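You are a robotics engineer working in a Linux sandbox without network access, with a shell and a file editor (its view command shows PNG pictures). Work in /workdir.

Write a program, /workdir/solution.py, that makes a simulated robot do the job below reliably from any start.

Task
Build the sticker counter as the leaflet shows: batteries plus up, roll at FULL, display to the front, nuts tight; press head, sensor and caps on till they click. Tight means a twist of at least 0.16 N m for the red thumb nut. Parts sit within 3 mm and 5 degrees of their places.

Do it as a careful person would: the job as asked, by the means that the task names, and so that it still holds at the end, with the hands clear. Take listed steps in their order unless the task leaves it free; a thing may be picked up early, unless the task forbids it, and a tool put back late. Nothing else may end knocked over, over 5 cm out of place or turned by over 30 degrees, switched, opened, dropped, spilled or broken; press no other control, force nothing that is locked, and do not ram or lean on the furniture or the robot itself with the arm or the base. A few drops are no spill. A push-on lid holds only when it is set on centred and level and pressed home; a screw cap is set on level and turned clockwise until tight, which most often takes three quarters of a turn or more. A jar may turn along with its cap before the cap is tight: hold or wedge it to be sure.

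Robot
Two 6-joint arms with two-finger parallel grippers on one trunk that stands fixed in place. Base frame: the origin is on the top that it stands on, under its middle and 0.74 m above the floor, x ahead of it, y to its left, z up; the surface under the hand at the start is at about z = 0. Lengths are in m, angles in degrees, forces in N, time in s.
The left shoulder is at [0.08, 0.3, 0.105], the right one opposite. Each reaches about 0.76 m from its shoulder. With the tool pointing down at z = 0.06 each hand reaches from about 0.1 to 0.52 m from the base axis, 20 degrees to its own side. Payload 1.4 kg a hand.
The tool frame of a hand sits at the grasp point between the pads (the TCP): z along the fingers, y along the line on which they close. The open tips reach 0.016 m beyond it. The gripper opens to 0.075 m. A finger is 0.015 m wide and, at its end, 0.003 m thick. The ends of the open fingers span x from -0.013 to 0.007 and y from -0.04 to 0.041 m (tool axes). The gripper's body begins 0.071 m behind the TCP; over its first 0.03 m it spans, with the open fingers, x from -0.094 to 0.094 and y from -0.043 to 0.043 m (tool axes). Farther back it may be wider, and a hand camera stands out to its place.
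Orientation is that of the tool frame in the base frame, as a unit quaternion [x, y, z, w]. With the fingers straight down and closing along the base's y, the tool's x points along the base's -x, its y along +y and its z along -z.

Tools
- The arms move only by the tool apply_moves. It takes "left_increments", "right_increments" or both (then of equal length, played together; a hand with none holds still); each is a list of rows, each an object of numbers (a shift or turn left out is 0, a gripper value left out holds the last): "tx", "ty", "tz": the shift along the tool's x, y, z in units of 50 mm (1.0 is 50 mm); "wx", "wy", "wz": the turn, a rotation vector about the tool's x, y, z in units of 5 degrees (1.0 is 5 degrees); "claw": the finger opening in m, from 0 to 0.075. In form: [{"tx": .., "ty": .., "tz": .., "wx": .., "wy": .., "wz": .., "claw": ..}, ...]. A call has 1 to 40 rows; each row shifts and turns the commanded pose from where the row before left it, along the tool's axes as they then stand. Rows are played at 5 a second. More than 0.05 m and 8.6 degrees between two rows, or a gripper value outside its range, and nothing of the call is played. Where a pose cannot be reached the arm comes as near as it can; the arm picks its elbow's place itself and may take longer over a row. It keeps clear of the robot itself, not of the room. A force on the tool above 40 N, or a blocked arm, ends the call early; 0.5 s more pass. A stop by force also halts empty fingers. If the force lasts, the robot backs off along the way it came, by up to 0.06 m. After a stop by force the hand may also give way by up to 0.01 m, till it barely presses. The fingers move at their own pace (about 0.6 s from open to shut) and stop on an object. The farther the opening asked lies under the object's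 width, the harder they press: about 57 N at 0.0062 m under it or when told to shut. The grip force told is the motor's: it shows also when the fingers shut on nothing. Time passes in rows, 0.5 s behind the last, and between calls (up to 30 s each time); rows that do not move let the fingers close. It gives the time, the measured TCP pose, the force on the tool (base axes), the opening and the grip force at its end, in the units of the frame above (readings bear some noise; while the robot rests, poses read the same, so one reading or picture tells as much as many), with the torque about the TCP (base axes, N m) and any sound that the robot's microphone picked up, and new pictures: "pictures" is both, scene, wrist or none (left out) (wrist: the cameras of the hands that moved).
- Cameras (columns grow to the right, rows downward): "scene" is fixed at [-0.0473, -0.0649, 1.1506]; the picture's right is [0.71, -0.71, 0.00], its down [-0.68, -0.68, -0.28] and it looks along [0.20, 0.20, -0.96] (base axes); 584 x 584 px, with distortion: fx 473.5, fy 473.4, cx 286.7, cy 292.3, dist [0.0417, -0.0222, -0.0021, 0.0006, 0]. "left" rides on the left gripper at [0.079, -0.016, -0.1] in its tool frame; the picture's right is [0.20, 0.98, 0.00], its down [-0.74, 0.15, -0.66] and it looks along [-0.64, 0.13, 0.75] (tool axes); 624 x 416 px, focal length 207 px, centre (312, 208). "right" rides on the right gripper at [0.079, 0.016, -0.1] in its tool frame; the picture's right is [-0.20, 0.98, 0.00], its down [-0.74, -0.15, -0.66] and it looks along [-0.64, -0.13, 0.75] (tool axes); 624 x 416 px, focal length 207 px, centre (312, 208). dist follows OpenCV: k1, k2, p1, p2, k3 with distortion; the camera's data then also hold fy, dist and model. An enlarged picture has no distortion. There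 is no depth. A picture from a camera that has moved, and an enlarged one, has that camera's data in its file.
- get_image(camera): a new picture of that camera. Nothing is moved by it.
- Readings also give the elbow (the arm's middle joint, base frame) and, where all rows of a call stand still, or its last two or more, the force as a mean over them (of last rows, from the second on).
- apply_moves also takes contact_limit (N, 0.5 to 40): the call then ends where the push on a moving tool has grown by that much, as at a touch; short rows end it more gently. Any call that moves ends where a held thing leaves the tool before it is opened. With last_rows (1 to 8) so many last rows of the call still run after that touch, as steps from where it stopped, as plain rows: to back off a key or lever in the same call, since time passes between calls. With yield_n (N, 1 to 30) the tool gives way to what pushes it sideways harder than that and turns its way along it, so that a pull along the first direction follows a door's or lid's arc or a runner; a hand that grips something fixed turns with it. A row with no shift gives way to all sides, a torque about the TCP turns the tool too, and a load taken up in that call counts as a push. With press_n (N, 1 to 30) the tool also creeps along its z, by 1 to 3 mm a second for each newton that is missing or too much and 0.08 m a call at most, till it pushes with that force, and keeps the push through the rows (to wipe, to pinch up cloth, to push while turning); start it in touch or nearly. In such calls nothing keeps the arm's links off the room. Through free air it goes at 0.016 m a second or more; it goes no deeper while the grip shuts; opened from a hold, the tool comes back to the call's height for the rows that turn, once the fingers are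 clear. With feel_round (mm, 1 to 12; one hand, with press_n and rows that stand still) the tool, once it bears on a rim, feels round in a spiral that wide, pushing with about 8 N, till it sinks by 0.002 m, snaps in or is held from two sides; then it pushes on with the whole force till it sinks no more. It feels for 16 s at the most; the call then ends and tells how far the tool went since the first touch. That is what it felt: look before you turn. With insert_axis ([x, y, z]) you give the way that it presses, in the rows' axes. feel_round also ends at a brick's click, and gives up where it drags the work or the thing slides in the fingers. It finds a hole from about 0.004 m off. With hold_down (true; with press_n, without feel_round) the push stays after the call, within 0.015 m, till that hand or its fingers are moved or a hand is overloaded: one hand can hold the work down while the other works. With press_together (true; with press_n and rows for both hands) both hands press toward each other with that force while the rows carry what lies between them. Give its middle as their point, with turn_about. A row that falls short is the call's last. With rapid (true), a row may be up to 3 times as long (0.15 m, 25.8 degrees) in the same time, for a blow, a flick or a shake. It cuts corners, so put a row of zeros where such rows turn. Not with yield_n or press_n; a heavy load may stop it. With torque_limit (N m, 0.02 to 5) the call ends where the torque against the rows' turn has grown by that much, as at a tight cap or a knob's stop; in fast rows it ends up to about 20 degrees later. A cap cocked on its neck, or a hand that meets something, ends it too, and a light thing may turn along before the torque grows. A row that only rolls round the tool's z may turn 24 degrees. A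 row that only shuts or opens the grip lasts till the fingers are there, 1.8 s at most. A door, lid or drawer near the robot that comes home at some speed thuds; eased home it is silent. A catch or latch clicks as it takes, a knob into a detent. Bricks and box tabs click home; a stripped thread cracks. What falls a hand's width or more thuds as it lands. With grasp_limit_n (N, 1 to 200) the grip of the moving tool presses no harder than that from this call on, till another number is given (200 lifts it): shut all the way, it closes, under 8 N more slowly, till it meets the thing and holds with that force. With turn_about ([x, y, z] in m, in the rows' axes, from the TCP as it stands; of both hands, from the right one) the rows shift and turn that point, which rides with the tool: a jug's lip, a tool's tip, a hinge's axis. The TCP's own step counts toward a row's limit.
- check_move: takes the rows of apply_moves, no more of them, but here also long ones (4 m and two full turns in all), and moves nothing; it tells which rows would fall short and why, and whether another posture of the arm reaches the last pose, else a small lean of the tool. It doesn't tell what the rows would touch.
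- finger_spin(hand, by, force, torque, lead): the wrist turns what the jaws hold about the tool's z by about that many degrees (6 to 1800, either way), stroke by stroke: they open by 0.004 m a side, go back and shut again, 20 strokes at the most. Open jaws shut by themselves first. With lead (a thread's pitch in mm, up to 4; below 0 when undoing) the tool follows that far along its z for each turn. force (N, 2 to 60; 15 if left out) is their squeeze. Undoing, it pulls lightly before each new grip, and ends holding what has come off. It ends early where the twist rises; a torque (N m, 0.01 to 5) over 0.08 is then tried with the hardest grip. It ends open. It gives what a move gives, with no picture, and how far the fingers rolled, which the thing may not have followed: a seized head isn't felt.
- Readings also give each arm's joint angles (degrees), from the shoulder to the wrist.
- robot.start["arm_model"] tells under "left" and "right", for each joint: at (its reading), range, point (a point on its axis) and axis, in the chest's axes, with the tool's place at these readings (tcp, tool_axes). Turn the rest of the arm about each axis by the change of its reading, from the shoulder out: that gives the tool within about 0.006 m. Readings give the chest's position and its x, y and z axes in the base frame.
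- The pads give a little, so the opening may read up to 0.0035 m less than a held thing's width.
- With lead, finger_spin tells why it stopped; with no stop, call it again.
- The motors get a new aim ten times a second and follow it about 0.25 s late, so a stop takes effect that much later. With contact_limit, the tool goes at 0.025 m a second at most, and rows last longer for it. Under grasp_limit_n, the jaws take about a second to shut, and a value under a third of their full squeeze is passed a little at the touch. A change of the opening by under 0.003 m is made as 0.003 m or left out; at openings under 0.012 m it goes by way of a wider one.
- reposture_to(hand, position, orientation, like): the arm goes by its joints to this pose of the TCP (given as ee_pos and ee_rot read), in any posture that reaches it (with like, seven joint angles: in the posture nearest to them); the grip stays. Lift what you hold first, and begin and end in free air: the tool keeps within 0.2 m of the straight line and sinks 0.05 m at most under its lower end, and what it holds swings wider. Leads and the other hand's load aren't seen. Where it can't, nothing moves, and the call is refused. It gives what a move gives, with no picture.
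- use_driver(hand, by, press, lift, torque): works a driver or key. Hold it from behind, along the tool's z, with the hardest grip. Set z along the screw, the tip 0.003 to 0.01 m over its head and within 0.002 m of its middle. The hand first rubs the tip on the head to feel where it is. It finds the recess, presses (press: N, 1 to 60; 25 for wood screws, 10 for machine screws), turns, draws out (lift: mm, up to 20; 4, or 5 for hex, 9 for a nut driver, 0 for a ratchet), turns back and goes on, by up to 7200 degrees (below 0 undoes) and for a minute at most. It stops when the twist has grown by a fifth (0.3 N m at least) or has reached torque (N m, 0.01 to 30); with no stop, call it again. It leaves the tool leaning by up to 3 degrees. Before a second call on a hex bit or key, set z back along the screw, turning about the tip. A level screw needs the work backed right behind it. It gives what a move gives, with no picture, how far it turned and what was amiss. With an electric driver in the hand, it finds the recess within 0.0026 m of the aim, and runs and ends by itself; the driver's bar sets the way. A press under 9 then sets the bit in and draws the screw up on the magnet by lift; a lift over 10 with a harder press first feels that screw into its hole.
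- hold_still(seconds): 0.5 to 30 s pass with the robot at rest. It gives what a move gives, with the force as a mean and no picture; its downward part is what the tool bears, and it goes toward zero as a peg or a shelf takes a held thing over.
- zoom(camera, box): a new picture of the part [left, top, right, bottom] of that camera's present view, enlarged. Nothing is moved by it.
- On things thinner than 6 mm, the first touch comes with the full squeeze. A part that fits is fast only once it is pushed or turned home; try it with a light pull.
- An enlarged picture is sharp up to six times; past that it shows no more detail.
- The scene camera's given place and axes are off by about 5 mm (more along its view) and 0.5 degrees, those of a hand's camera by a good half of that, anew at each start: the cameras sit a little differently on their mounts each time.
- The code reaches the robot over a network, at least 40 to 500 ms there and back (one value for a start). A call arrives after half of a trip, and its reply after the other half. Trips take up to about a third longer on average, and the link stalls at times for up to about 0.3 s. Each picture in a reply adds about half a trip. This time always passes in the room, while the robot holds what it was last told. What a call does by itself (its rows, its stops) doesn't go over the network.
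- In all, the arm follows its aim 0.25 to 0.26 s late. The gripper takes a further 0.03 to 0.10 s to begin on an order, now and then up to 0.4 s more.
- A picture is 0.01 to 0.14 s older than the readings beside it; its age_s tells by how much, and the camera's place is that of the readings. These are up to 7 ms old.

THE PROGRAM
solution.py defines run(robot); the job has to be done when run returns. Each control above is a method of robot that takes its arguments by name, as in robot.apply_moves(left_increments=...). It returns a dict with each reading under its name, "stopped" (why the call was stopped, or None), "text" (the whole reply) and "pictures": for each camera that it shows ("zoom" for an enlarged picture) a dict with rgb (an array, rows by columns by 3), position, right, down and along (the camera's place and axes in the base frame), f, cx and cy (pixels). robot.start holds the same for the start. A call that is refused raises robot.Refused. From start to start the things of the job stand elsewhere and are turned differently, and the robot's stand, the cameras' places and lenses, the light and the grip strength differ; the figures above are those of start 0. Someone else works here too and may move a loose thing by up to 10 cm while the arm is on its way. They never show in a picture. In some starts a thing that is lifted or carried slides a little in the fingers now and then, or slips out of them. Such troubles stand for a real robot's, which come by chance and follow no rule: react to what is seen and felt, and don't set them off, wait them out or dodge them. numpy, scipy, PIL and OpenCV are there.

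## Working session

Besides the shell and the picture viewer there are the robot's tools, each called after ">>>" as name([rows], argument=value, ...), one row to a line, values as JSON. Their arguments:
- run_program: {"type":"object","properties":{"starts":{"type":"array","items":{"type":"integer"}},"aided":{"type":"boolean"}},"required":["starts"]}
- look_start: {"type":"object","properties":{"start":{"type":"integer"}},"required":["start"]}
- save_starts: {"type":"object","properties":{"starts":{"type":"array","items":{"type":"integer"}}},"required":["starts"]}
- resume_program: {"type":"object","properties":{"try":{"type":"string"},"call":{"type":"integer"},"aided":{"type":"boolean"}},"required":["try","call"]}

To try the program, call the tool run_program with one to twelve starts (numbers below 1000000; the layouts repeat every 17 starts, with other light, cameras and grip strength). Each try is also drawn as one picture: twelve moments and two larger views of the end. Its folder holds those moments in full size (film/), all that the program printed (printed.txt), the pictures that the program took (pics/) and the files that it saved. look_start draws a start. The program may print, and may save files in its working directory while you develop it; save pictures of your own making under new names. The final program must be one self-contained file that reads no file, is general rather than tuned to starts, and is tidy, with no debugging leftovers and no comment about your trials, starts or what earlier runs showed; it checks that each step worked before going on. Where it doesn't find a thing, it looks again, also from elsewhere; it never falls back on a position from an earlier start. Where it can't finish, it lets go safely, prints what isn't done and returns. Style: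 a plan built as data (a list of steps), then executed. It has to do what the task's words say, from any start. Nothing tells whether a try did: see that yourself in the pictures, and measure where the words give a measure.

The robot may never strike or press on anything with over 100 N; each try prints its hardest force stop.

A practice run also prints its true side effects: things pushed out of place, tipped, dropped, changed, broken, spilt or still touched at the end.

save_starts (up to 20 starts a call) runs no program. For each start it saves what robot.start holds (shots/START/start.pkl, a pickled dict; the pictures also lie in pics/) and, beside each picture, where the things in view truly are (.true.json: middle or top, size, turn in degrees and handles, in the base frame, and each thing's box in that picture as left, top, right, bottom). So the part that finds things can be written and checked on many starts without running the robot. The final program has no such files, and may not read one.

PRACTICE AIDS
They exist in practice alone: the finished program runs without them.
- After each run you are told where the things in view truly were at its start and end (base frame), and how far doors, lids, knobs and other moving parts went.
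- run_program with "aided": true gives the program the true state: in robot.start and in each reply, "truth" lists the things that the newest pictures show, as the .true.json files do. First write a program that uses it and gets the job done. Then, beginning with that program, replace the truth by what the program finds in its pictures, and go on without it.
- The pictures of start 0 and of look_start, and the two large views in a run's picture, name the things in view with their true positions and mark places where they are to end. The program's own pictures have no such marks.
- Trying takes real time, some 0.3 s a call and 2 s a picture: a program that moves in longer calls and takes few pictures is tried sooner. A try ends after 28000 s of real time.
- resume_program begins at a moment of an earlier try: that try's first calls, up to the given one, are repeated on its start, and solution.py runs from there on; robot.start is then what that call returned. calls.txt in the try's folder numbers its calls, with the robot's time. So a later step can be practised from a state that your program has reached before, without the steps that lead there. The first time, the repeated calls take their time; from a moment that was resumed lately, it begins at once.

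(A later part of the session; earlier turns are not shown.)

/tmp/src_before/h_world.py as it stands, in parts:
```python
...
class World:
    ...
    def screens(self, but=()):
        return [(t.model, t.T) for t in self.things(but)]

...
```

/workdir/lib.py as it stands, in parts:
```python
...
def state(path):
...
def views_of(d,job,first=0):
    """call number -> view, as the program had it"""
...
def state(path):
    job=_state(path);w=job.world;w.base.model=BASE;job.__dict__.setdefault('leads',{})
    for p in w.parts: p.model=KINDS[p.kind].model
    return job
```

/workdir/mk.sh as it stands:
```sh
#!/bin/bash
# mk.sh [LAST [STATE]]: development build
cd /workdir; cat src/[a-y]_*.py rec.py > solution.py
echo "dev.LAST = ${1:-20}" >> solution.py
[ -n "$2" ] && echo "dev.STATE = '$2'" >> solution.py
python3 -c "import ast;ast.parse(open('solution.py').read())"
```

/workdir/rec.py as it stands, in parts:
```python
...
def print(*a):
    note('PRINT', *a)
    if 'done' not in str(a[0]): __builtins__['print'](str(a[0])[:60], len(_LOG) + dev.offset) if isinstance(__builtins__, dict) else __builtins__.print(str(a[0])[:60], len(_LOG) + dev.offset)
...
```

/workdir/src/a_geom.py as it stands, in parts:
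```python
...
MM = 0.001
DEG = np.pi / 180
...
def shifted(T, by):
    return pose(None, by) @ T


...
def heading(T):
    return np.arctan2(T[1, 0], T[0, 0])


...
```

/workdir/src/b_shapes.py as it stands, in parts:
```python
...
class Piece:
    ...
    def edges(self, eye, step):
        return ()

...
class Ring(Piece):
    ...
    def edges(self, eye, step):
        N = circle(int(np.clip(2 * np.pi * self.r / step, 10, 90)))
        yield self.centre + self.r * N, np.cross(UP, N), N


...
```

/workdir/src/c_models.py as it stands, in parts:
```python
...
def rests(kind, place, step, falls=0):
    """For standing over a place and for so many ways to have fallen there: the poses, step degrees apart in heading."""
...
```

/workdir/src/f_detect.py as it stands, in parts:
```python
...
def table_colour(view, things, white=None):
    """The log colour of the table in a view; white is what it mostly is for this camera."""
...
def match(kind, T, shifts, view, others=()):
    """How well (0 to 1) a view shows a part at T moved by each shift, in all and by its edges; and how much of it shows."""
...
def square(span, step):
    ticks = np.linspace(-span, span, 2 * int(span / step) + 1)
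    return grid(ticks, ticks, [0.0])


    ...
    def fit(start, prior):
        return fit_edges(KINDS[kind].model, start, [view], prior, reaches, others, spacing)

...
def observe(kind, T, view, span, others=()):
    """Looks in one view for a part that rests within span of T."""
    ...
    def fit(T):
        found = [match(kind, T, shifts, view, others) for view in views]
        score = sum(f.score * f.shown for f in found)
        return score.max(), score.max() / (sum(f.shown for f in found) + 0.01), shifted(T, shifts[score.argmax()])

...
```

View /workdir/v/bat028b.png

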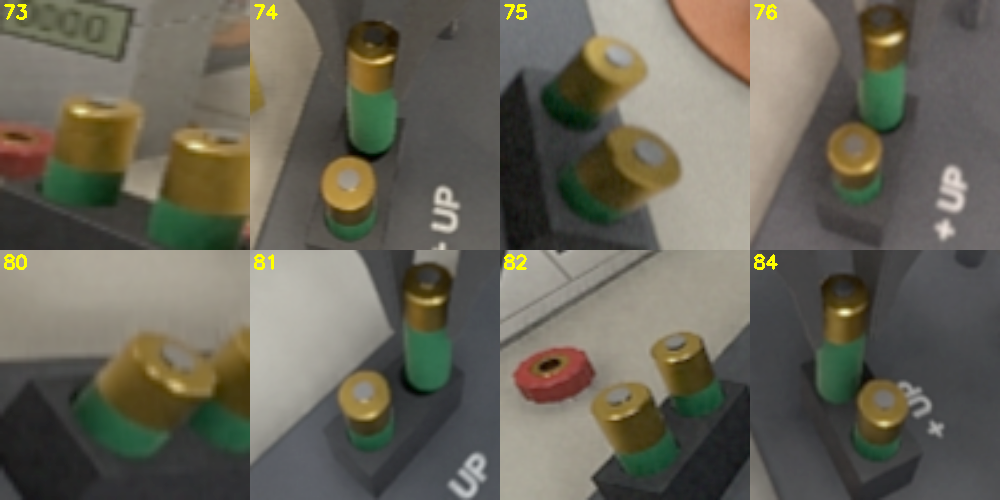

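```bash
cd /workdir && ls runs/028_start83/pics | grep png | tail -48 | tr '\n' ' '; python3 - <<'E'
import glob,cv2,numpy as np
fs=sorted(glob.glob('/workdir/runs/028_start83/pics/*.png'),key=lambda f:int(f.split('/')[-1].split('_')[0]))[-42:-18]
ims=[]
for f in fs:
    im=np.ascontiguousarray(cv2.resize(cv2.imread(f),(312,208))[::-1,::-1]);cv2.putText(im,f.split('/')[-1],(3,14),0,.5,(0,255,255),1);ims.append(im)
cv2.imwrite('/workdir/v/a.png',np.vstack([np.hstack(ims[k:k+6]) for k in range(0,24,6)]))
fs=sorted(glob.glob('/workdir/runs/028_start80/pics/*.png'),key=lambda f:int(f.split('/')[-1].split('_')[0]))[:48]
ims=[]
for f in fs:
    im=np.ascontiguousarray(cv2.resize(cv2.imread(f),(234,156))[::-1,::-1]);cv2.putText(im,f.split('/')[-1],(3,14),0,.5,(0,255,255),1);ims.append(im)
cv2.imwrite('/workdir/v/b.png',np.vstack([np.hstack(ims[k:k+8]) for k in range(0,48,8)]))
E
```

```text
594_zoom.png 596_zoom.png 604_right.png 605_zoom.png 607_right.png 608_zoom.png 617_zoom.png 619_zoom.png 627_right.png 628_zoom.png 630_right.png 631_zoom.png 637_zoom.png 639_zoom.png 646_right.png 647_zoom.png 649_right.png 650_zoom.png 652_right.png 653_zoom.png 655_right.png 656_zoom.png 658_right.png 659_zoom.png 661_zoom.png 670_right.png 671_zoom.png 673_right.png 674_zoom.png 685_zoom.png 687_zoom.png 694_right.png 695_zoom.png 697_right.png 698_zoom.png 705_zoom.png 707_zoom.png 716_right.png 717_zoom.png 719_right.png 720_zoom.png 729_zoom.png 731_zoom.png 738_right.png 739_zoom.png 741_right.png 742_zoom.png 749_zoom.png 
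```

View /workdir/v/a.png

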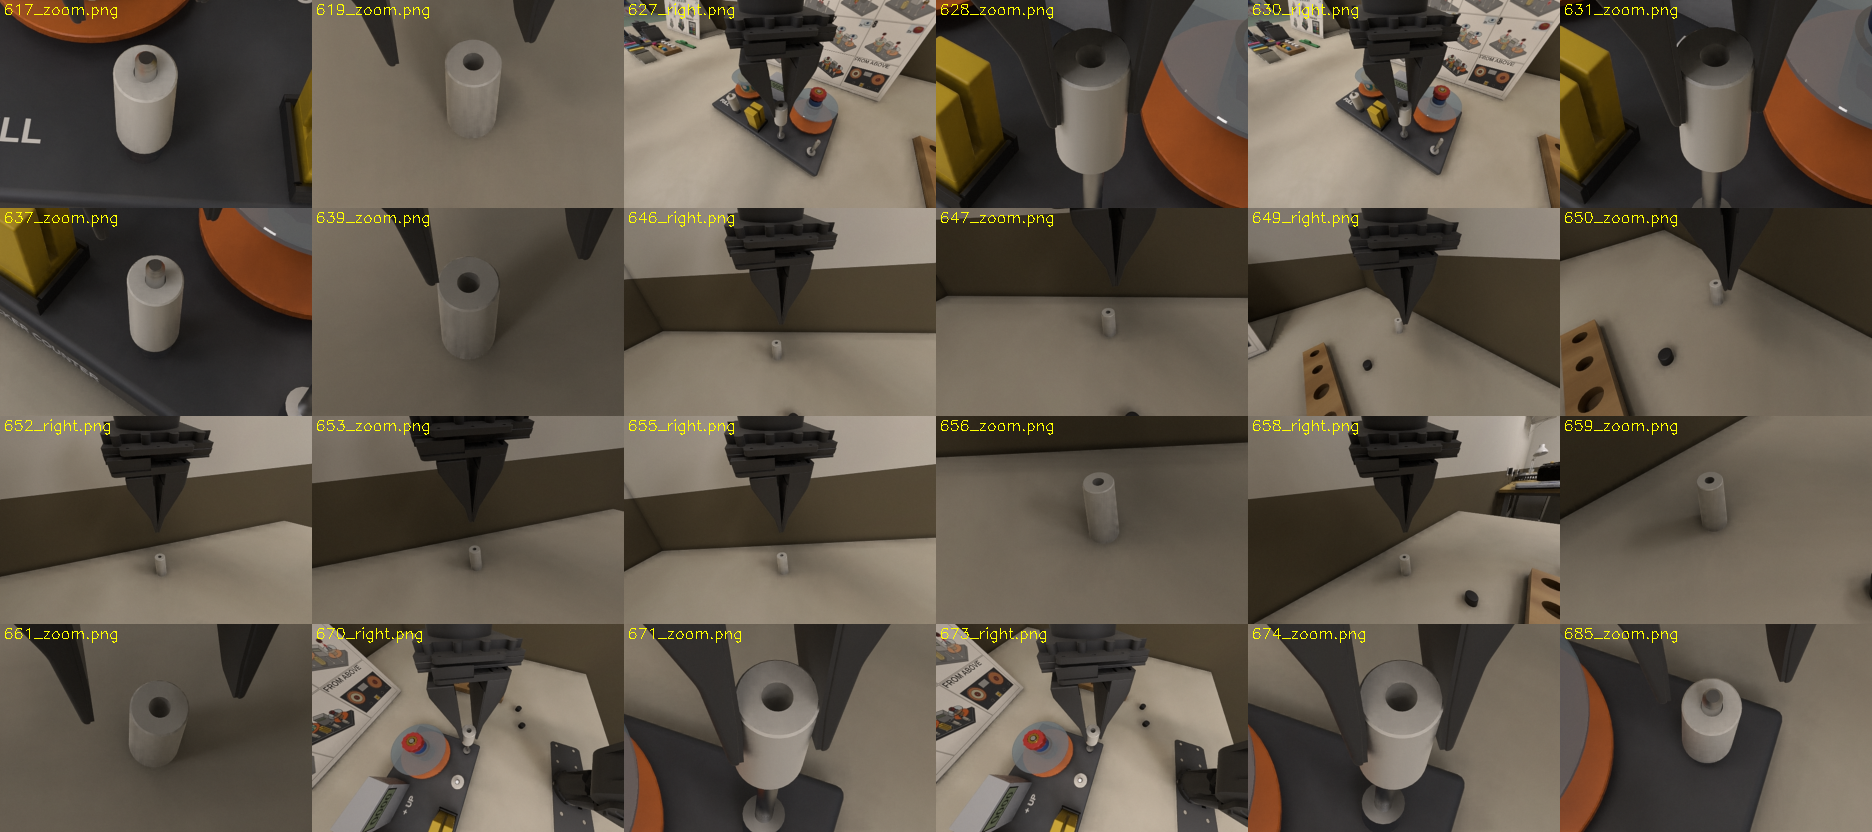

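View /workdir/v/b.png

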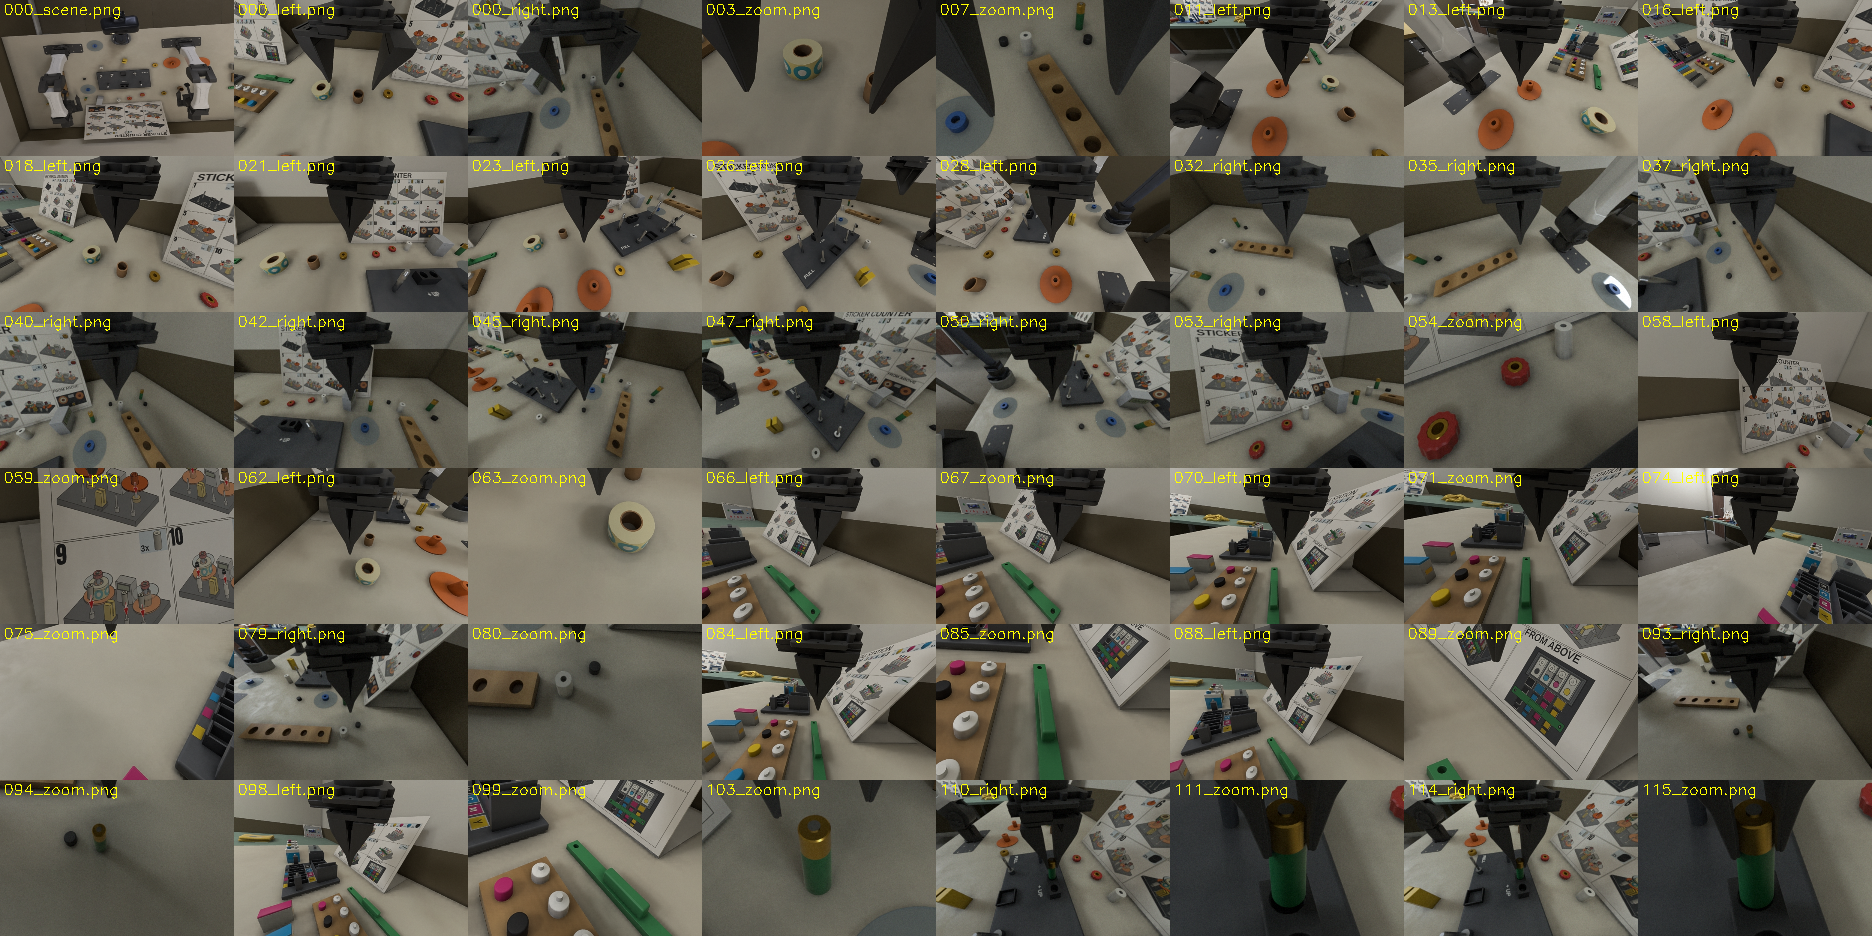

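```bash
cd /workdir && cat rec.py | sed -n 1,120p; ./mk.sh 0
```

```text
# ---- development recorder ----
import pickle as _pk, traceback as _tb, time as _time, resource as _res, os as _os
np.set_printoptions(precision=1, suppress=True, linewidth=200)
_LOG = []
_T0 = _time.monotonic()
_NOTES = []
def _strip(r):
    r = dict(r)
    if 'pictures' in r:
        r['pictures'] = {c: {k: v for k, v in p.items() if k != 'rgb'} for c, p in r['pictures'].items()}
    return r
def note(*a):
    _NOTES.append('[%d] ' % (len(_LOG) + dev.offset) + ' '.join(('%.3g' % x) if isinstance(x, float) else str(x) for x in a))
class _Rec:
    def __init__(s, robot):
        s._r = robot; s.start = robot.start; s.Refused = robot.Refused
    def __getattr__(s, name):
        def call(**kw):
            if _time.monotonic() - _T0 > dev.WALL or _time.process_time() > dev.CPU: raise RuntimeError('WATCHDOG')
            try:
                r = getattr(s._r, name)(**kw)
            except s._r.Refused as e:
                _LOG.append((name, kw, 'REFUSED ' + str(e))); note('REFUSED', name, e); raise
            _LOG.append((name, kw, _strip(r)))
            return r
        return call
class _P(_pk.Pickler):
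    def persistent_id(s, o):
        if isinstance(o, _Rec): return 'robot'
        if isinstance(o, type) and globals().get(o.__name__) is o and o.__module__ == __name__: return o.__name__
class dev:
    WALL = 5400; CPU = 1100; offset = 0; shown = 0; LAST = 20; STATE = None
    def show(view, things):
        im = np.ascontiguousarray(view.rgb.astype(np.uint8)[..., ::-1])
        for i, (m, T) in enumerate(things):
            for u in outline(m, T, view, 6, things[:i] + things[i + 1:]).uv: cv2.circle(im, tuple(np.round(u * 16).astype(int)), 12, [(255, 0, 255), (0, 255, 0), (255, 255, 0)][i % 3], -1, cv2.LINE_AA, 4)
        dev.shown += 1; cv2.imwrite('s%04d_%03d.jpg' % (len(_LOG) + dev.offset, dev.shown), im[::-1, ::-1])
    def save(job, k, name=None):
        job.done = k; job.calls = len(_LOG) + dev.offset; room, job.world.room = job.world.room, None
        import gzip
        with gzip.open('state%02d.pkl' % (name or k), 'wb', 1) as f: _P(f).dump(job)
        job.world.room = room; note('state', name or k, 'cpu %.0f mem %d' % (_time.process_time(), _res.getrusage(0).ru_maxrss / 1000))
    def load(path, robot):
        import gzip
        class U(_pk.Unpickler):
            def persistent_load(s, name): return robot if name == 'robot' else globals()[name]
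        job = U(gzip.open(path, 'rb')).load(); job.world.chart(); return job
    def resume(robot):
        for path in (dev.STATE or '').split():
            job = dev.load('/workdir/' + path, robot)
            if all(norm(a.read[:3, 3] - robot.start[a.side + '_ee_pos']) < .002 for a in job.arms): dev.offset = job.calls; return job
        assert robot.start['t'] < 1, 'no state fits'
    def setback(job, step, e):
        dev.count += 1
        note('SETBACK', e, [(a.T @ a.load.grip)[:3, 3] / MM for a in job.arms if a.load]); job.pending = e
        dev.save(job, PLAN.index(step), 30 + dev.count)
    count = 0; FAULTS = {}
def print(*a):
    note('PRINT', *a)
    if 'done' not in str(a[0]): __builtins__['print'](str(a[0])[:60], len(_LOG) + dev.offset) if isinstance(__builtins__, dict) else __builtins__.print(str(a[0])[:60], len(_LOG) + dev.offset)
def _run(robot):
    job = dev.resume(robot) or Job(robot)
    if job.world.base is None:
        job.survey()
    failed = []
    for step in PLAN[job.__dict__.get('done', 0):dev.LAST]:
        e, job.pending = job.__dict__.get('pending'), None
        if e:
            try: job.recover(step, e)
            except Setback as e2: note('SETBACK in resumed recovery', e2)
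        else: dev.save(job, PLAN.index(step))
        note(step.name.upper())
        if not job.persist(step):
            failed.append(step.name); job.leave()
            if len(failed) > 2: break
        job.pending = None
    job.leave()
    dev.save(job, dev.LAST); print('FAILED', failed) if failed else print('ALL OK')
def run(robot):
    try:
        _run(_Rec(robot))
    except Exception:
        note(_tb.format_exc()); print('CRASH', _tb.format_exc()[-70:])
    finally:
        _pk.dump((_strip(robot.start), _LOG), open('rec.pkl', 'wb'))
        open('notes.txt', 'w').write('\n'.join(_NOTES) + '\n')
```

>>> run_program(starts=[80], aided=true)

```text
start 80: the program ran to its end; ended at 414 s after 85 calls; force stops 0; side effects: none; picture: runs/029_start80/film.png
truly, at the start (base frame, m): sticker counter base middle [0.329, -0.012, 0.05], turned -89.0 degrees; brass thrust bush middle [0.223, 0.16, 0.006], turned 171.0 degrees; orange reel platter middle [0.215, 0.248, 0.018], turned 96.0 degrees; clear top flange middle [0.048, -0.137, 0.008], turned -76.0 degrees; brass thrust bush middle [0.465, 0.197, 0.006], turned 59.0 degrees; orange reel platter middle [0.229, 0.401, 0.018], turned 18.0 degrees; clear top flange middle [0.399, -0.213, 0.008], turned 177.0 degrees; full sticker roll middle [0.43, 0.402, 0.017], turned -30.0 degrees; empty card core middle [0.43, 0.286, 0.017], turned 101.0 degrees; white guide roller middle [0.217, -0.12, 0.018], turned -33.0 degrees; white guide roller middle [0.498, -0.053, 0.018], turned 162.0 degrees; white guide roller middle [0.479, -0.338, 0.018], turned -80.0 degrees; green battery middle [0.471, -0.233, 0.025], turned 37.0 degrees; green battery middle [0.493, -0.441, 0.025],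 turned 28.0 degrees; red thumb nut middle [0.469, 0.078, 0.007], turned 23.0 degrees; red thumb nut middle [0.495, 0.006, 0.007], turned 175.0 degrees
truly, at the end (base frame, m): sticker counter base middle [0.329, -0.012, 0.05], turned -89.0 degrees; brass thrust bush middle [0.223, 0.16, 0.006], turned 171.0 degrees; orange reel platter middle [0.215, 0.248, 0.018], turned 96.0 degrees; clear top flange middle [0.048, -0.137, 0.008], turned -76.0 degrees; brass thrust bush middle [0.465, 0.197, 0.006], turned 59.0 degrees; orange reel platter middle [0.229, 0.401, 0.018], turned 18.0 degrees; clear top flange middle [0.399, -0.213, 0.008], turned 177.0 degrees; full sticker roll middle [0.43, 0.402, 0.017], turned -30.0 degrees; empty card core middle [0.43, 0.286, 0.017], turned 101.0 degrees; white guide roller middle [0.217, -0.12, 0.018], turned -33.0 degrees; white guide roller middle [0.498, -0.053, 0.018], turned 162.0 degrees; white guide roller middle [0.479, -0.338, 0.018], turned -80.0 degrees; green battery middle [0.471, -0.233, 0.025], turned 37.0 degrees; green battery middle [0.493, -0.441, 0.025], turned 28.0 degrees; red thumb nut middle [0.469, 0.078, 0.007], turned 23.0 degrees; red thumb nut middle [0.495, 0.006, 0.007], turned 175.0 degrees
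ALL OK 85
```

```bash
cd /workdir && cp old/solution_028.py solution.py; ls -d runs/029*; cat runs/029_start80/notes.txt | head -80
```

```text
runs/029_start80
[0]    route 0 short -2.0 ends 14.4 40.0
[1]    route 0 short -2.0 ends 14.9 39.0
[3]    mount left 0.87 [ 2.9 -1.1  2.2]
[3]    route 0 short -13.4 ends 38.4 40.0
[4]    route 0 short -14.0 ends 40.0 39.0
[6]    mount right 0.95 [ 2.3 -2.4  0.4]
[6]    route 0 short -13.6 ends 38.6 40.0
[7]    route 0 short -15.0 ends 40.0 40.0
[9]    route 0 short -9.0 ends 40.0 34.0
[11]    route 0 short -9.8 ends 34.8 39.0
[13]    route 0 short -14.1 ends 39.3 40.0
[15]    route 0 short -12.9 ends 40.0 37.9
[17]    route 0 short -12.9 ends 37.9 40.0
[19]    route 0 short -15.0 ends 40.0 40.0
[21]    route 0 short -15.0 ends 40.0 40.0
[23]    route 0 short -15.0 ends 40.0 40.0
[24]    route 0 short -15.0 ends 40.0 40.0
[26]    route 0 short -9.0 ends 40.0 34.0
[28]    route 0 short -9.5 ends 34.5 39.0
[30]    route 0 short -14.1 ends 39.2 40.0
[32]    route 0 short -12.9 ends 40.0 37.9
[34]    route 0 short -13.2 ends 38.2 40.0
[36]    route 0 short -15.0 ends 40.0 40.0
[38]    route 0 short -15.0 ends 40.0 40.0
[40]    base [329.4 -13. ] -89.2 llllrrrrr
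[40]    found platter [227.3 401.   18. ] [-0.  0.  1.] 0.83
[40]    found platter [213.8 247.9  18. ] [-0.  0.  1.] 0.81
[40]    found flange [ 399.  -214.1    7.5] [ 0. -0.  1.] 0.83
[40]    found flange [  49.  -139.9    7.5] [-0.  0.  1.] 0.73
[40]    found roll [428.2 402.6  17. ] [-0. -0.  1.] 0.77
[40]    found head [ 486.4 -157.3   31. ] [-0.  0.  1.] 0.62
[40]    found sensor [176.7   2.2  27. ] [ 0. -0.  1.] 0.58
[40]    found nut [467.   78.8   6.6] [-0.  0.  1.] 0.67
[40]    found nut [493.8   5.7   6.6] [-0.  0.  1.] 0.50
[40]    found battery [ 493.5 -441.7   25. ] [0. 0. 1.] 0.95
[40]    found battery [ 470.6 -233.2   25. ] [-0.  0.  1.] 0.95
[40]    found core [429.4 286.2  17. ] [0. 0. 1.] 0.85
[40]    found bush [222.4 159.2   6. ] [0. 0. 1.] 0.85
[40]    found bush [463.7 196.6   6. ] [ 0. -0.  1.] 0.81
[40]    found cap [ 306.4 -222.6    6. ] [-0. -0.  1.] 0.93
[40]    found cap [ 455.5 -435.3    6. ] [ 0. -0.  1.] 0.89
[40]    found cap [ 512.7 -309.5    6. ] [-0.  0.  1.] 0.87
[40]    found roller [ 216.6 -121.6   18. ] [-0.  0.  1.] 0.87
[40]    found roller [ 477.8 -337.5   18. ] [-0.  0.  1.] 0.75
[40]    found roller [496.4 -54.   18. ] [0. 0. 1.] 0.66
[40]    look at [ 486.4 -157.3   31. ] right
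[40]    route 0 short -7.0 ends 40.0 32.0
[43]    inspect head [ 486.4 -157.3   31. ] 0.62 -> 0.70 sup 0.55 [ 4.7 -1.2  0. ] [ 0. -0.  1.]
[43]    look at [176.7   2.2  27. ] left
[43]    route 0 short -7.8 ends 32.8 40.0
[44]    route 0 short -2.0 ends 40.0 25.6
[47]    inspect sensor [176.7   2.2  27. ] 0.58 -> 0.47 sup 0.46 [-6.2 -8.9  0. ] [0. 0. 1.]
[47]    look at [493.8   5.7   6.6] right
[47]    route 0 short -2.0 ends 26.3 40.0
[48]    route 0 short -10.1 ends 40.0 35.1
[51]    inspect nut [493.8   5.7   6.6] 0.50 -> 0.78 sup 0.68 [ 3.1 -0.6 -0. ] [ 0. -0.  1.]
[51]    look at [170.  -0.  20.] right
[51]    route 1 short -5.9 ends 37.2 30.9
[54]    look at [465. 440.  20.] left
[54]    route 0 short -5.3 ends 30.3 40.0
[55]    route 0 short -15.0 ends 40.0 40.0
[58]    look at [447.5 562.5  20. ] left
[58]    route 0 short -2.0 ends 40.0 26.9
[61]    look at [260.  557.5  20. ] left
[61]    route 5 short -6.0 ends 31.0 34.2
[64]    look at [445.  612.5  20. ] left
[64]    route 2 short -3.5 ends 38.0 28.5
[67]    look at [277.5 612.5  20. ] left
[67]    route 2 short -4.9 ends 30.2 29.9
[70]    look at [ 227.5 -582.5   20. ] right
[70]    route 0 short -7.2 ends 32.2 40.0
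[71]    route 0 short -14.9 ends 40.0 39.9
[74]    look at [282.5 665.   20. ] left
[74]    route 0 short -15.0 ends 40.0 40.0
[75]    route 0 short -2.0 ends 40.0 25.1
[78]    look at [447.5 667.5  20. ] left
[78]    route 1 short -1.8 ends 24.5 25.1
[81]    display left -1 -0.01 px 6
[81]    display right 1 0.13 px 5
[81]    display right 1 0.16 px 7
```

```bash
cd /workdir && ls runs/029_start80/*.jpg; python3 - <<'E'
import glob,cv2,numpy as np
fs=sorted(glob.glob('/workdir/runs/029_start80/s0*.jpg'))
ims=[cv2.imread(f) for f in fs]
cv2.imwrite('/workdir/v/a.png',np.uint8(255*(np.hstack(ims[:3])/255.)**.7))
E
sed -n 80,100p runs/029_start80/notes.txt; grep -n "sensor\|head" src/c_models.py
```

```text
runs/029_start80/s0043_001.jpg
runs/029_start80/s0047_002.jpg
runs/029_start80/s0051_003.jpg
[81]    display right 1 0.16 px 7
[81]    display right 1 0.05 px 4
[81]    display right 1 0.02 px 2
[81]    display right 1 0.17 px 6
[81]    display right 1 0.07 px 3
[81]    display right 1 0.07 px 5
[81]    display right -1 -0.01 px 9
[81]    head [ 491.1 -158.6] -13.8 evidence -1.1
[83]    route 0 short -2.0 ends 24.4 40.0
[84]    route 0 short -15.0 ends 40.0 40.0
[85] state 0 cpu 303 mem 344
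[85] PRINT ALL OK
59:    "sensor": Kind(1, [Block(22, 26, 0, 54, soft=0.4, stuff=["yellow"] * 3),
61:    "head": Kind(1, [Block(54.8, 31, 0, 62, soft=0.6, stuff=("side", "side", "grey")),
80:BOXES = ("head", "sensor")
83:HOLLOW = {"cap": (0.25, 0.7), "head": (0.5, 0.93)}  # open at the foot; how far out the hollow and its rim lie
88:    "battery": Grasp((14,), 31, 60), "sensor": Grasp((26, 22), 32, 60), "head": Grasp((31, 55), 38, 60),
141:    """For standing over a place and for so many ways to have fallen there: the poses, step degrees apart in heading."""
143:    turns = {"platter": [(0, 15, 0)], "flange": [(0, 15, 0)], "sensor": [(90, 0, 0), *turns],
144:             "head": [(90, 0, 0), *turns, (-90, 0, 0), (0, -90, 0)]}.get(kind, turns)
```

View /workdir/v/a.png

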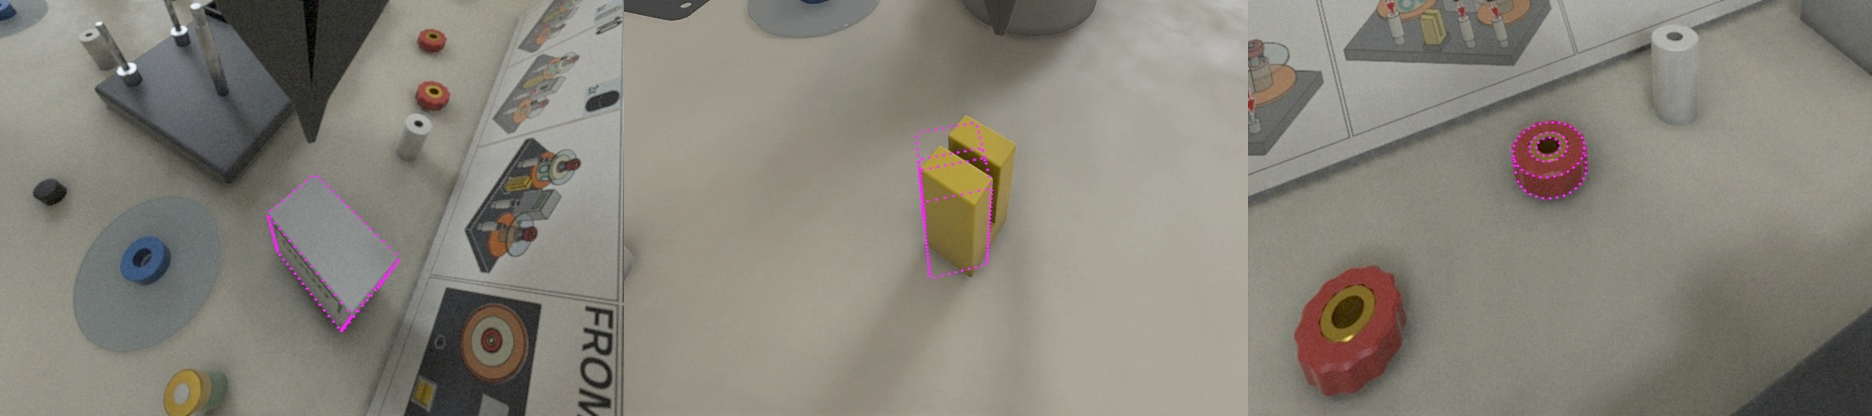

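```bash
cd /workdir && sed -n 50,160p src/c_models.py; cat > t6.py <<'E'
import sys,time
import lib
from lib import *
d='runs/029_start80';job=state(d+'/state00.pkl');V,log=views_of(d,job);w=job.world
for v in V.values(): v.white=table_colour(v,w.screens(),v.arm.white)
v=V[47];place=np.array([.1767,.0022,0])
others=w.screens()
for tries in rests('sensor',place,10,0):
    for T in tries:
        shifts=square(.016,2.5*MM);f=match('sensor',T,shifts,v,others);k=f.score.argmax()
        s=observe('sensor',shifted(T,shifts[k]),v,.008,others)
        print('%.0f'%(heading(T)/DEG),'%.2f e %.2f'%(f.score[k],f.edges[k]),shifts[k]/MM,'-> %.2f sup %.2f'%(s.score,s.fit.support),'%.0f'%(heading(s.fit.T)/DEG),s.fit.T[:3,3]/MM)
E
python3 t6.py
```

```text
FINGERTIPS = grid([-4.7, 6.5], [0], [16]) * MM
IDLE_HAND = [Block(90, 100, -71, 18, x=-35), Block(225, 115, -260, -71, x=-13)]
STAND = [post(55, 0, 80), post(42, 80, 600)]
STAND += [piece for y in (-300, 300) for piece in (Block(75, 205, 0, 8, 60, y), post(30, 0, 150, 0, 60, y))]

Kind = namedtuple("Kind", "count model height radius")
KINDS = {
    "battery": Kind(2, [Lathe((0, 0), (7, 0), (7, 34.5, "green"), (7, 48, "gold"), (6.4, 48.6), (0, 48.6)),
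                        Lathe((0, 48.6), (2.7, 48.6), (2.7, 50), (0, 50))], 50, 7),
    "sensor": Kind(1, [Block(22, 26, 0, 54, soft=0.4, stuff=["yellow"] * 3),
                       *[Wire([(11, y, 15), (11, y, 54), (-11, y, 54), (-11, y, 15)], (0, y, 0)) for y in (-2, 2)]], 54, 17),
    "head": Kind(1, [Block(54.8, 31, 0, 62, soft=0.6, stuff=("side", "side", "grey")),
                     Block(45.8, 1, 38.3, 58.5, y=-15.4, stuff=(None, "display", None)),
                     Wire([(24.4, 12.5, 0), (24.4, -12.5, 0), (-24.4, -12.5, 0), (-24.4, 12.5, 0), (24.4, 12.5, 0)], UP)],
                 62, 32),
    "bush": Kind(2, [tube(14, 12, 0.5, 5.35, "gold", "gold", "hole")], 12, 14),
    "platter": Kind(2, [Lathe((0, 0), (45, 0, "orange"), (45, 3.6), (44.6, 4), (0, 4, "orange")),
                        Lathe((0, 4), (12.25, 4), (12.25, 34, "orange"), (10.25, 36), (5.2, 36, "orange"), (0, 36, "hole"))],
                    36, 45),
    "roll": Kind(1, [tube(28.95, 34, 0, 12.65, "print", "cream", "hole"), Ring(14.5, 34)], 34, 29),
    "core": Kind(1, [tube(15.85, 34, 0, 12.7, "brown", "brown", "hole")], 34, 16),
    "flange": Kind(2, [Lathe((0, 0), (42, 0, "clear"), (42, 3), (0, 3, "clear")),
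                       Lathe((0, 3), (11.9, 3), (11.9, 14.8, "blue"), (5.2, 14.8, "blue"), (0, 14.8, "hole"))], 15, 42),
    "nut": Kind(2, [Lathe((0, 0), (4.35, 0, "hole"), (6.9, 0, "gold"), (6.9, 2.2), (0, 2.2)),
                    Fluted(13.33, 2.2, 13.2, 0.73, 6.9, 0.032, "red"),
                    Lathe((6.92, 13.1), (6.92, 13.2), (4.36, 13.2, "gold"), (0, 13.2, "hole"))], 13.2, 14),
    "roller": Kind(3, [tube(9, 36, 0.5, 3.3, "shade", "white", "bore")], 36, 9),
    "cap": Kind(3, [Lathe((0, 0), (3.3, 0), (7.4, 0, "black"), (7.4, 11.2, "black"), (0, 11.2, "black"))], 12, 7.5),
}

BOXES = ("head", "sensor")
DISCS = ("platter", "flange")
TUBES = ("bush", "roll", "core", "roller")  # alike at both ends
HOLLOW = {"cap": (0.25, 0.7), "head": (0.5, 0.93)}  # open at the foot; how far out the hollow and its rim lie

# How a part is held: its width (mm; a box has two), the height of the fingertips over its foot (mm), the squeeze (N).
Grasp = namedtuple("Grasp", "widths tip force")
GRASPS = {
    "battery": Grasp((14,), 31, 60), "sensor": Grasp((26, 22), 32, 60), "head": Grasp((31, 55), 38, 60),
    "bush": Grasp((28,), 3, 30), "platter": Grasp((24.5,), 16, 40), "roll": Grasp((58,), 14, 25),
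    "core": Grasp((32,), 16, 12), "flange": Grasp((24,), 5.5, 40), "nut": Grasp((27,), 3, 30),
    "roller": Grasp((18,), 18, 25), "cap": Grasp((15,), 2.5, 40),
}


def half_size(kind):
    body = KINDS[kind]
    return body.model[0].half if kind in BOXES else np.array([body.radius, body.radius, body.height / 2]) * MM


def middle_of(kind, T):
    return put(T, UP * half_size(kind)[2])


def stands(T):
    return T[2, 2] > 0.97


def overturned(kind, T):
    return T @ pose(rot([0, np.pi, 0]), 2 * half_size(kind)[2] * UP)


def extent(kind, T, direction):
    """How far a part at T reaches from its middle in a direction."""
    reach = abs(direction @ T[:3, :3]) * half_size(kind)
    return reach.sum() if kind in BOXES else norm(reach[:2]) + reach[2]


def underside(kind, T):
    """The height of the lowest point of a part at T."""
    return middle_of(kind, T)[2] - extent(kind, T, UP)


def propped(kind, T):
    """Whether a part is a disc that leans on something."""
    return kind in DISCS and T[2, 2] < 0.995


def resting(kind, R, place):
    """The pose of a part in the attitude R with its middle over a place and its lowest point on that level."""
    return pose(R, place + extent(kind, pose(R), UP) * UP - half_size(kind)[2] * R[:, 2])


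def settled(kind, T, place):
    """The pose that a part falls into from the attitude T, with its middle over a place."""
    half, up = half_size(kind), T[2, :3]
    faces = np.diag(np.sign(up)) if kind in BOXES else np.array([unit(up * [1, 1, 0])] * 2 + [UP * np.sign(up[2])])
    return resting(kind, rot(turn_onto(T[:3, :3] @ faces[(faces @ up / half).argmax()], UP)) @ T[:3, :3], place)


def rests(kind, place, step, falls=0):
    """For standing over a place and for so many ways to have fallen there: the poses, step degrees apart in heading."""
    turns = [(0, 90, 0), (180, 0, 0)][:1 if kind in TUBES else 2]
    turns = {"platter": [(0, 15, 0)], "flange": [(0, 15, 0)], "sensor": [(90, 0, 0), *turns],
             "head": [(90, 0, 0), *turns, (-90, 0, 0), (0, -90, 0)]}.get(kind, turns)
    return [[resting(kind, rot(UP * yaw * DEG) @ R, place)
             for yaw in range(0, 360 if kind in BOXES or abs(R[2, 2]) < 0.99 else 1, step)]
            for R in (rot(np.multiply(turn, DEG)) for turn in [(0, 0, 0), *turns[:falls]])]
0 0.61 e 0.60 [-8.   -2.67  0.  ] -> 0.33 sup 0.35 -25 [164.97  -3.28  -0.29]
10 0.52 e 0.56 [-8.   -2.67  0.  ] -> 0.32 sup 0.32 -10 [167.69  -1.69  -1.63]
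20 0.52 e 0.55 [-8.   -5.33  0.  ] -> 0.26 sup 0.31 26 [166.17  -6.58   0.86]
30 0.59 e 0.61 [-5.33 -5.33  0.  ] -> 0.30 sup 0.32 26 [166.3   -6.56  -2.91]
40 0.59 e 0.64 [-10.67  -5.33   0.  ] -> 0.37 sup 0.37 58 [165.2   -2.97  -2.51]
50 0.61 e 0.65 [-10.67  -5.33   0.  ] -> 0.77 sup 0.78 71 [167.69  -1.63   0.54]
60 0.63 e 0.75 [-8.   -2.67  0.  ] -> 0.77 sup 0.78 71 [167.69  -1.63   0.55]
70 0.75 e 0.89 [-8.   -2.67  0.  ] -> 0.77 sup 0.77 71 [167.69  -1.63   0.54]
80 0.69 e 0.78 [-8.   -2.67  0.  ] -> 0.77 sup 0.78 71 [167.77  -1.62   0.72]
90 0.65 e 0.66 [-10.67   0.     0.  ] -> 0.77 sup 0.77 71 [167.7   -1.63   0.55]
100 0.59 e 0.68 [-8.   -5.33  0.  ] -> 0.39 sup 0.42 99 [169.15  -3.72   1.16]
110 0.63 e 0.70 [-8. -8.  0.] -> 0.46 sup 0.45 116 [170.35  -6.79   1.97]
120 0.66 e 0.71 [-5.33 -8.    0.  ] -> 0.47 sup 0.45 116 [170.32  -6.8    1.79]
130 0.57 e 0.59 [-5.33 -8.    0.  ] -> 0.46 sup 0.45 116 [170.41  -6.77   2.12]
140 0.57 e 0.60 [-2.67 -8.    0.  ] -> 0.39 sup 0.42 116 [170.48  -6.74  -6.01]
150 0.55 e 0.60 [-10.67  -5.33   0.  ] -> 0.32 sup 0.35 155 [164.98  -3.27  -0.24]
160 0.56 e 0.53 [-8.   -2.67  0.  ] -> 0.34 sup 0.37 155 [165.3   -3.16  -9.78]
170 0.62 e 0.62 [-8.   -2.67  0.  ] -> 0.33 sup 0.35 155 [165.43  -3.11  -7.96]
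180 0.61 e 0.60 [-8.   -2.67  0.  ] -> 0.33 sup 0.35 155 [164.97  -3.28  -0.29]
-170 0.52 e 0.56 [-8.   -2.67  0.  ] -> 0.32 sup 0.32 170 [167.69  -1.69  -1.63]
-160 0.52 e 0.55 [-8.   -5.33  0.  ] -> 0.26 sup 0.31 -154 [166.17  -6.58   0.86]
-150 0.59 e 0.61 [-5.33 -5.33  0.  ] -> 0.30 sup 0.32 -154 [166.3   -6.56  -2.91]
-140 0.59 e 0.64 [-10.67  -5.33   0.  ] -> 0.37 sup 0.37 -122 [165.2   -2.97  -2.51]
-130 0.61 e 0.65 [-10.67  -5.33   0.  ] -> 0.77 sup 0.78 -109 [167.69  -1.63   0.54]
-120 0.63 e 0.75 [-8.   -2.67  0.  ] -> 0.77 sup 0.78 -109 [167.69  -1.63   0.55]
-110 0.75 e 0.89 [-8.   -2.67  0.  ] -> 0.77 sup 0.77 -109 [167.69  -1.63   0.54]
-100 0.69 e 0.78 [-8.   -2.67  0.  ] -> 0.77 sup 0.78 -109 [167.77  -1.62   0.72]
-90 0.65 e 0.66 [-10.67   0.     0.  ] -> 0.77 sup 0.77 -109 [167.7   -1.63   0.55]
-80 0.59 e 0.68 [-8.   -5.33  0.  ] -> 0.39 sup 0.42 -81 [169.15  -3.72   1.16]
-70 0.63 e 0.70 [-8. -8.  0.] -> 0.46 sup 0.45 -64 [170.35  -6.79   1.97]
-60 0.66 e 0.71 [-5.33 -8.    0.  ] -> 0.47 sup 0.45 -64 [170.32  -6.8    1.79]
-50 0.57 e 0.59 [-5.33 -8.    0.  ] -> 0.46 sup 0.45 -64 [170.41  -6.77   2.12]
-40 0.57 e 0.60 [-2.67 -8.    0.  ] -> 0.39 sup 0.42 -64 [170.48  -6.74  -6.01]
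-30 0.55 e 0.60 [-10.67  -5.33   0.  ] -> 0.32 sup 0.35 -25 [164.98  -3.27  -0.24]
-20 0.56 e 0.53 [-8.   -2.67  0.  ] -> 0.34 sup 0.37 -25 [165.3   -3.16  -9.78]
-10 0.62 e 0.62 [-8.   -2.67  0.  ] -> 0.33 sup 0.35 -25 [165.43  -3.11  -7.96]
```

```bash
cd /workdir && grep -n "class View" -A48 src/d_fit.py | head -70; grep -n "class Kinematics" -A45 src/e_calib.py; cat runs/028_start80/pics/011_left.json
```

```text
4:class View:
5-    """A picture with its camera pose T and the things (model, pose) that screen it."""
6-
7-    def __init__(self, picture):
8-        self.rgb = np.ascontiguousarray(picture["rgb"], np.uint8)
9-        u, _, vt = np.linalg.svd(np.array([picture["right"], picture["down"], picture["along"]]).T)
10-        self.T = pose(u @ vt, picture["position"])
11-        self.f, self.middle = picture["f"], np.array([picture["cx"], picture["cy"]]) - 0.5
12-        self.size = np.array(self.rgb.shape[1::-1])
13-        self.screens, self.enlarged = [], False
14-        self.memo = {}
15-
16-    def pixels(self, X):
17-        """Pixels of points in the camera's frame."""
18-        return self.middle + self.f * X[..., :2] / np.maximum(X[..., 2:], 1e-3)
19-
20-    def project(self, X):
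21-        return self.pixels(put(inv(self.T), X))
22-
23-    def inside(self, uv, border=0):
24-        return ((uv >= border) & (uv <= self.size - 1 - border)).all(-1)
25-
26-    def on_level(self, uv, z):
27-        """Where the rays through pixels meet the level z (far off, if they rise)."""
28-        rays = np.concatenate([(uv - self.middle) / self.f, np.ones_like(uv[..., :1])], -1) @ self.T[:3, :3].T
29-        return self.T[:3, 3] + rays * ((z - self.T[2, 3]) / np.minimum(rays[..., 2:], -1e-3))
30-
31-    def sample(self, uv, image=None):
32-        uv = uv.astype(np.float32)
33-        return cv2.remap(self.rgb if image is None else image, uv[..., 0], uv[..., 1],
34-                         cv2.INTER_LINEAR, borderMode=cv2.BORDER_REPLICATE).astype(np.float32)
35-
36-    def shows(self, X, others=()):
37-        """Which points are in the picture and not screened."""
38-        Xc = put(inv(self.T), X)
39-        ok = (Xc[:, 2] > 0.02) & self.inside(self.pixels(Xc), 4)
40-        for model, T in [(m, self.T @ C) for m, C in self.screens] + in_the_way(others, self.T[:3, 3], X[ok]):
41-            M = inv(T)
42-            ok[ok] = ~hidden(model, put(M, self.T[:3, 3]), put(M, X[ok]))
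43-        return ok
44-
45-
46-Outline = namedtuple("Outline", "X uv normal piece")
47-Fit = namedtuple("Fit", "T info support count")
48-
49-
50-def outline(model, T, view, spacing=6, others=()):
51-    """The visible edge points of a model: in its frame, in the picture, and their outward normals."""
52-    C = inv(view.T) @ T
9:class Kinematics:
10-    """Turns the poses that an arm reads into true ones.
11-
12-    x holds six joint offsets, the sag of three joints, a shift beyond the one that makes the
13-    tool's place right at the home pose, and a small turn of the tool.
14-    """
15-
16-    SIGMA = np.r_[0.7, 0.7, 1.5, 3, 2, 3, 2, 4, 5, 1.5, 1.5, 1.5, 0.25, 0.25, 0.25] * np.repeat([DEG, MM, DEG], [9, 3, 3])
17-
18-    def __init__(self, side, mount):
19-        self.side, self.told_mount, self.mount = side, mount, mount
20-        self.home = inverse(side, pose(tool_rot(0, 0), (0.4, 0.3 * SIDE[side], 0.135)))
21-        self.set(np.zeros(len(self.SIGMA)))
22-
23-    def set(self, x):
24-        self.x, self.turn = x, pose(rot(x[12:]))
25-        drift = forward(self.side, self.home + self.offsets(self.home)) - forward(self.side, self.home)
26-        self.shift = x[9:12] - drift[:3, 3]
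27-
28-    @staticmethod
29-    def levers(q):
30-        """How far (m) the hand's weight hangs out from the three pitching joints."""
31-        upper, fore, hand = (q[..., 1:k].sum(-1) for k in (2, 3, 4))
32-        wrist = 0.13 * np.sin(hand)
33-        elbow = wrist + 0.245 * np.sin(fore) - 0.06 * np.cos(fore)
34-        return np.stack([elbow + 0.264 * np.sin(upper), elbow, wrist], -1)
35-
36-    def offsets(self, q):
37-        return self.x[:6] + (self.x[6:9] * (self.levers(q) - self.levers(self.home))) @ np.eye(6)[1:4]
38-
39-    def frames(self, q):
40-        return [shifted(F, self.shift) for F in joint_frames(self.side, q + self.offsets(q))]
41-
42-    def pose_at(self, q):
43-        return self.frames(q)[-1] @ self.turn
44-
45-    def true(self, read):
46-        return self.pose_at(inverse(self.side, read))
47-
48-    def joints_for(self, true):
49-        q = inverse(self.side, pose(None, -self.shift) @ true @ inv(self.turn))
50-        return q - self.offsets(q - self.x[:6])
51-
52-    def camera(self, view):
53-        return self.true(view.read) @ self.mount
54-
{"position": [0.2534, 0.2184, 0.2594], "right": [-0.9977, 0.0664, -0.006], "down": [0.0462, 0.7516, 0.658], "along": [0.0482, 0.6563, -0.753], "f": 207.2, "cx": 312.0, "cy": 208.0, "age_s": 0.04}
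```

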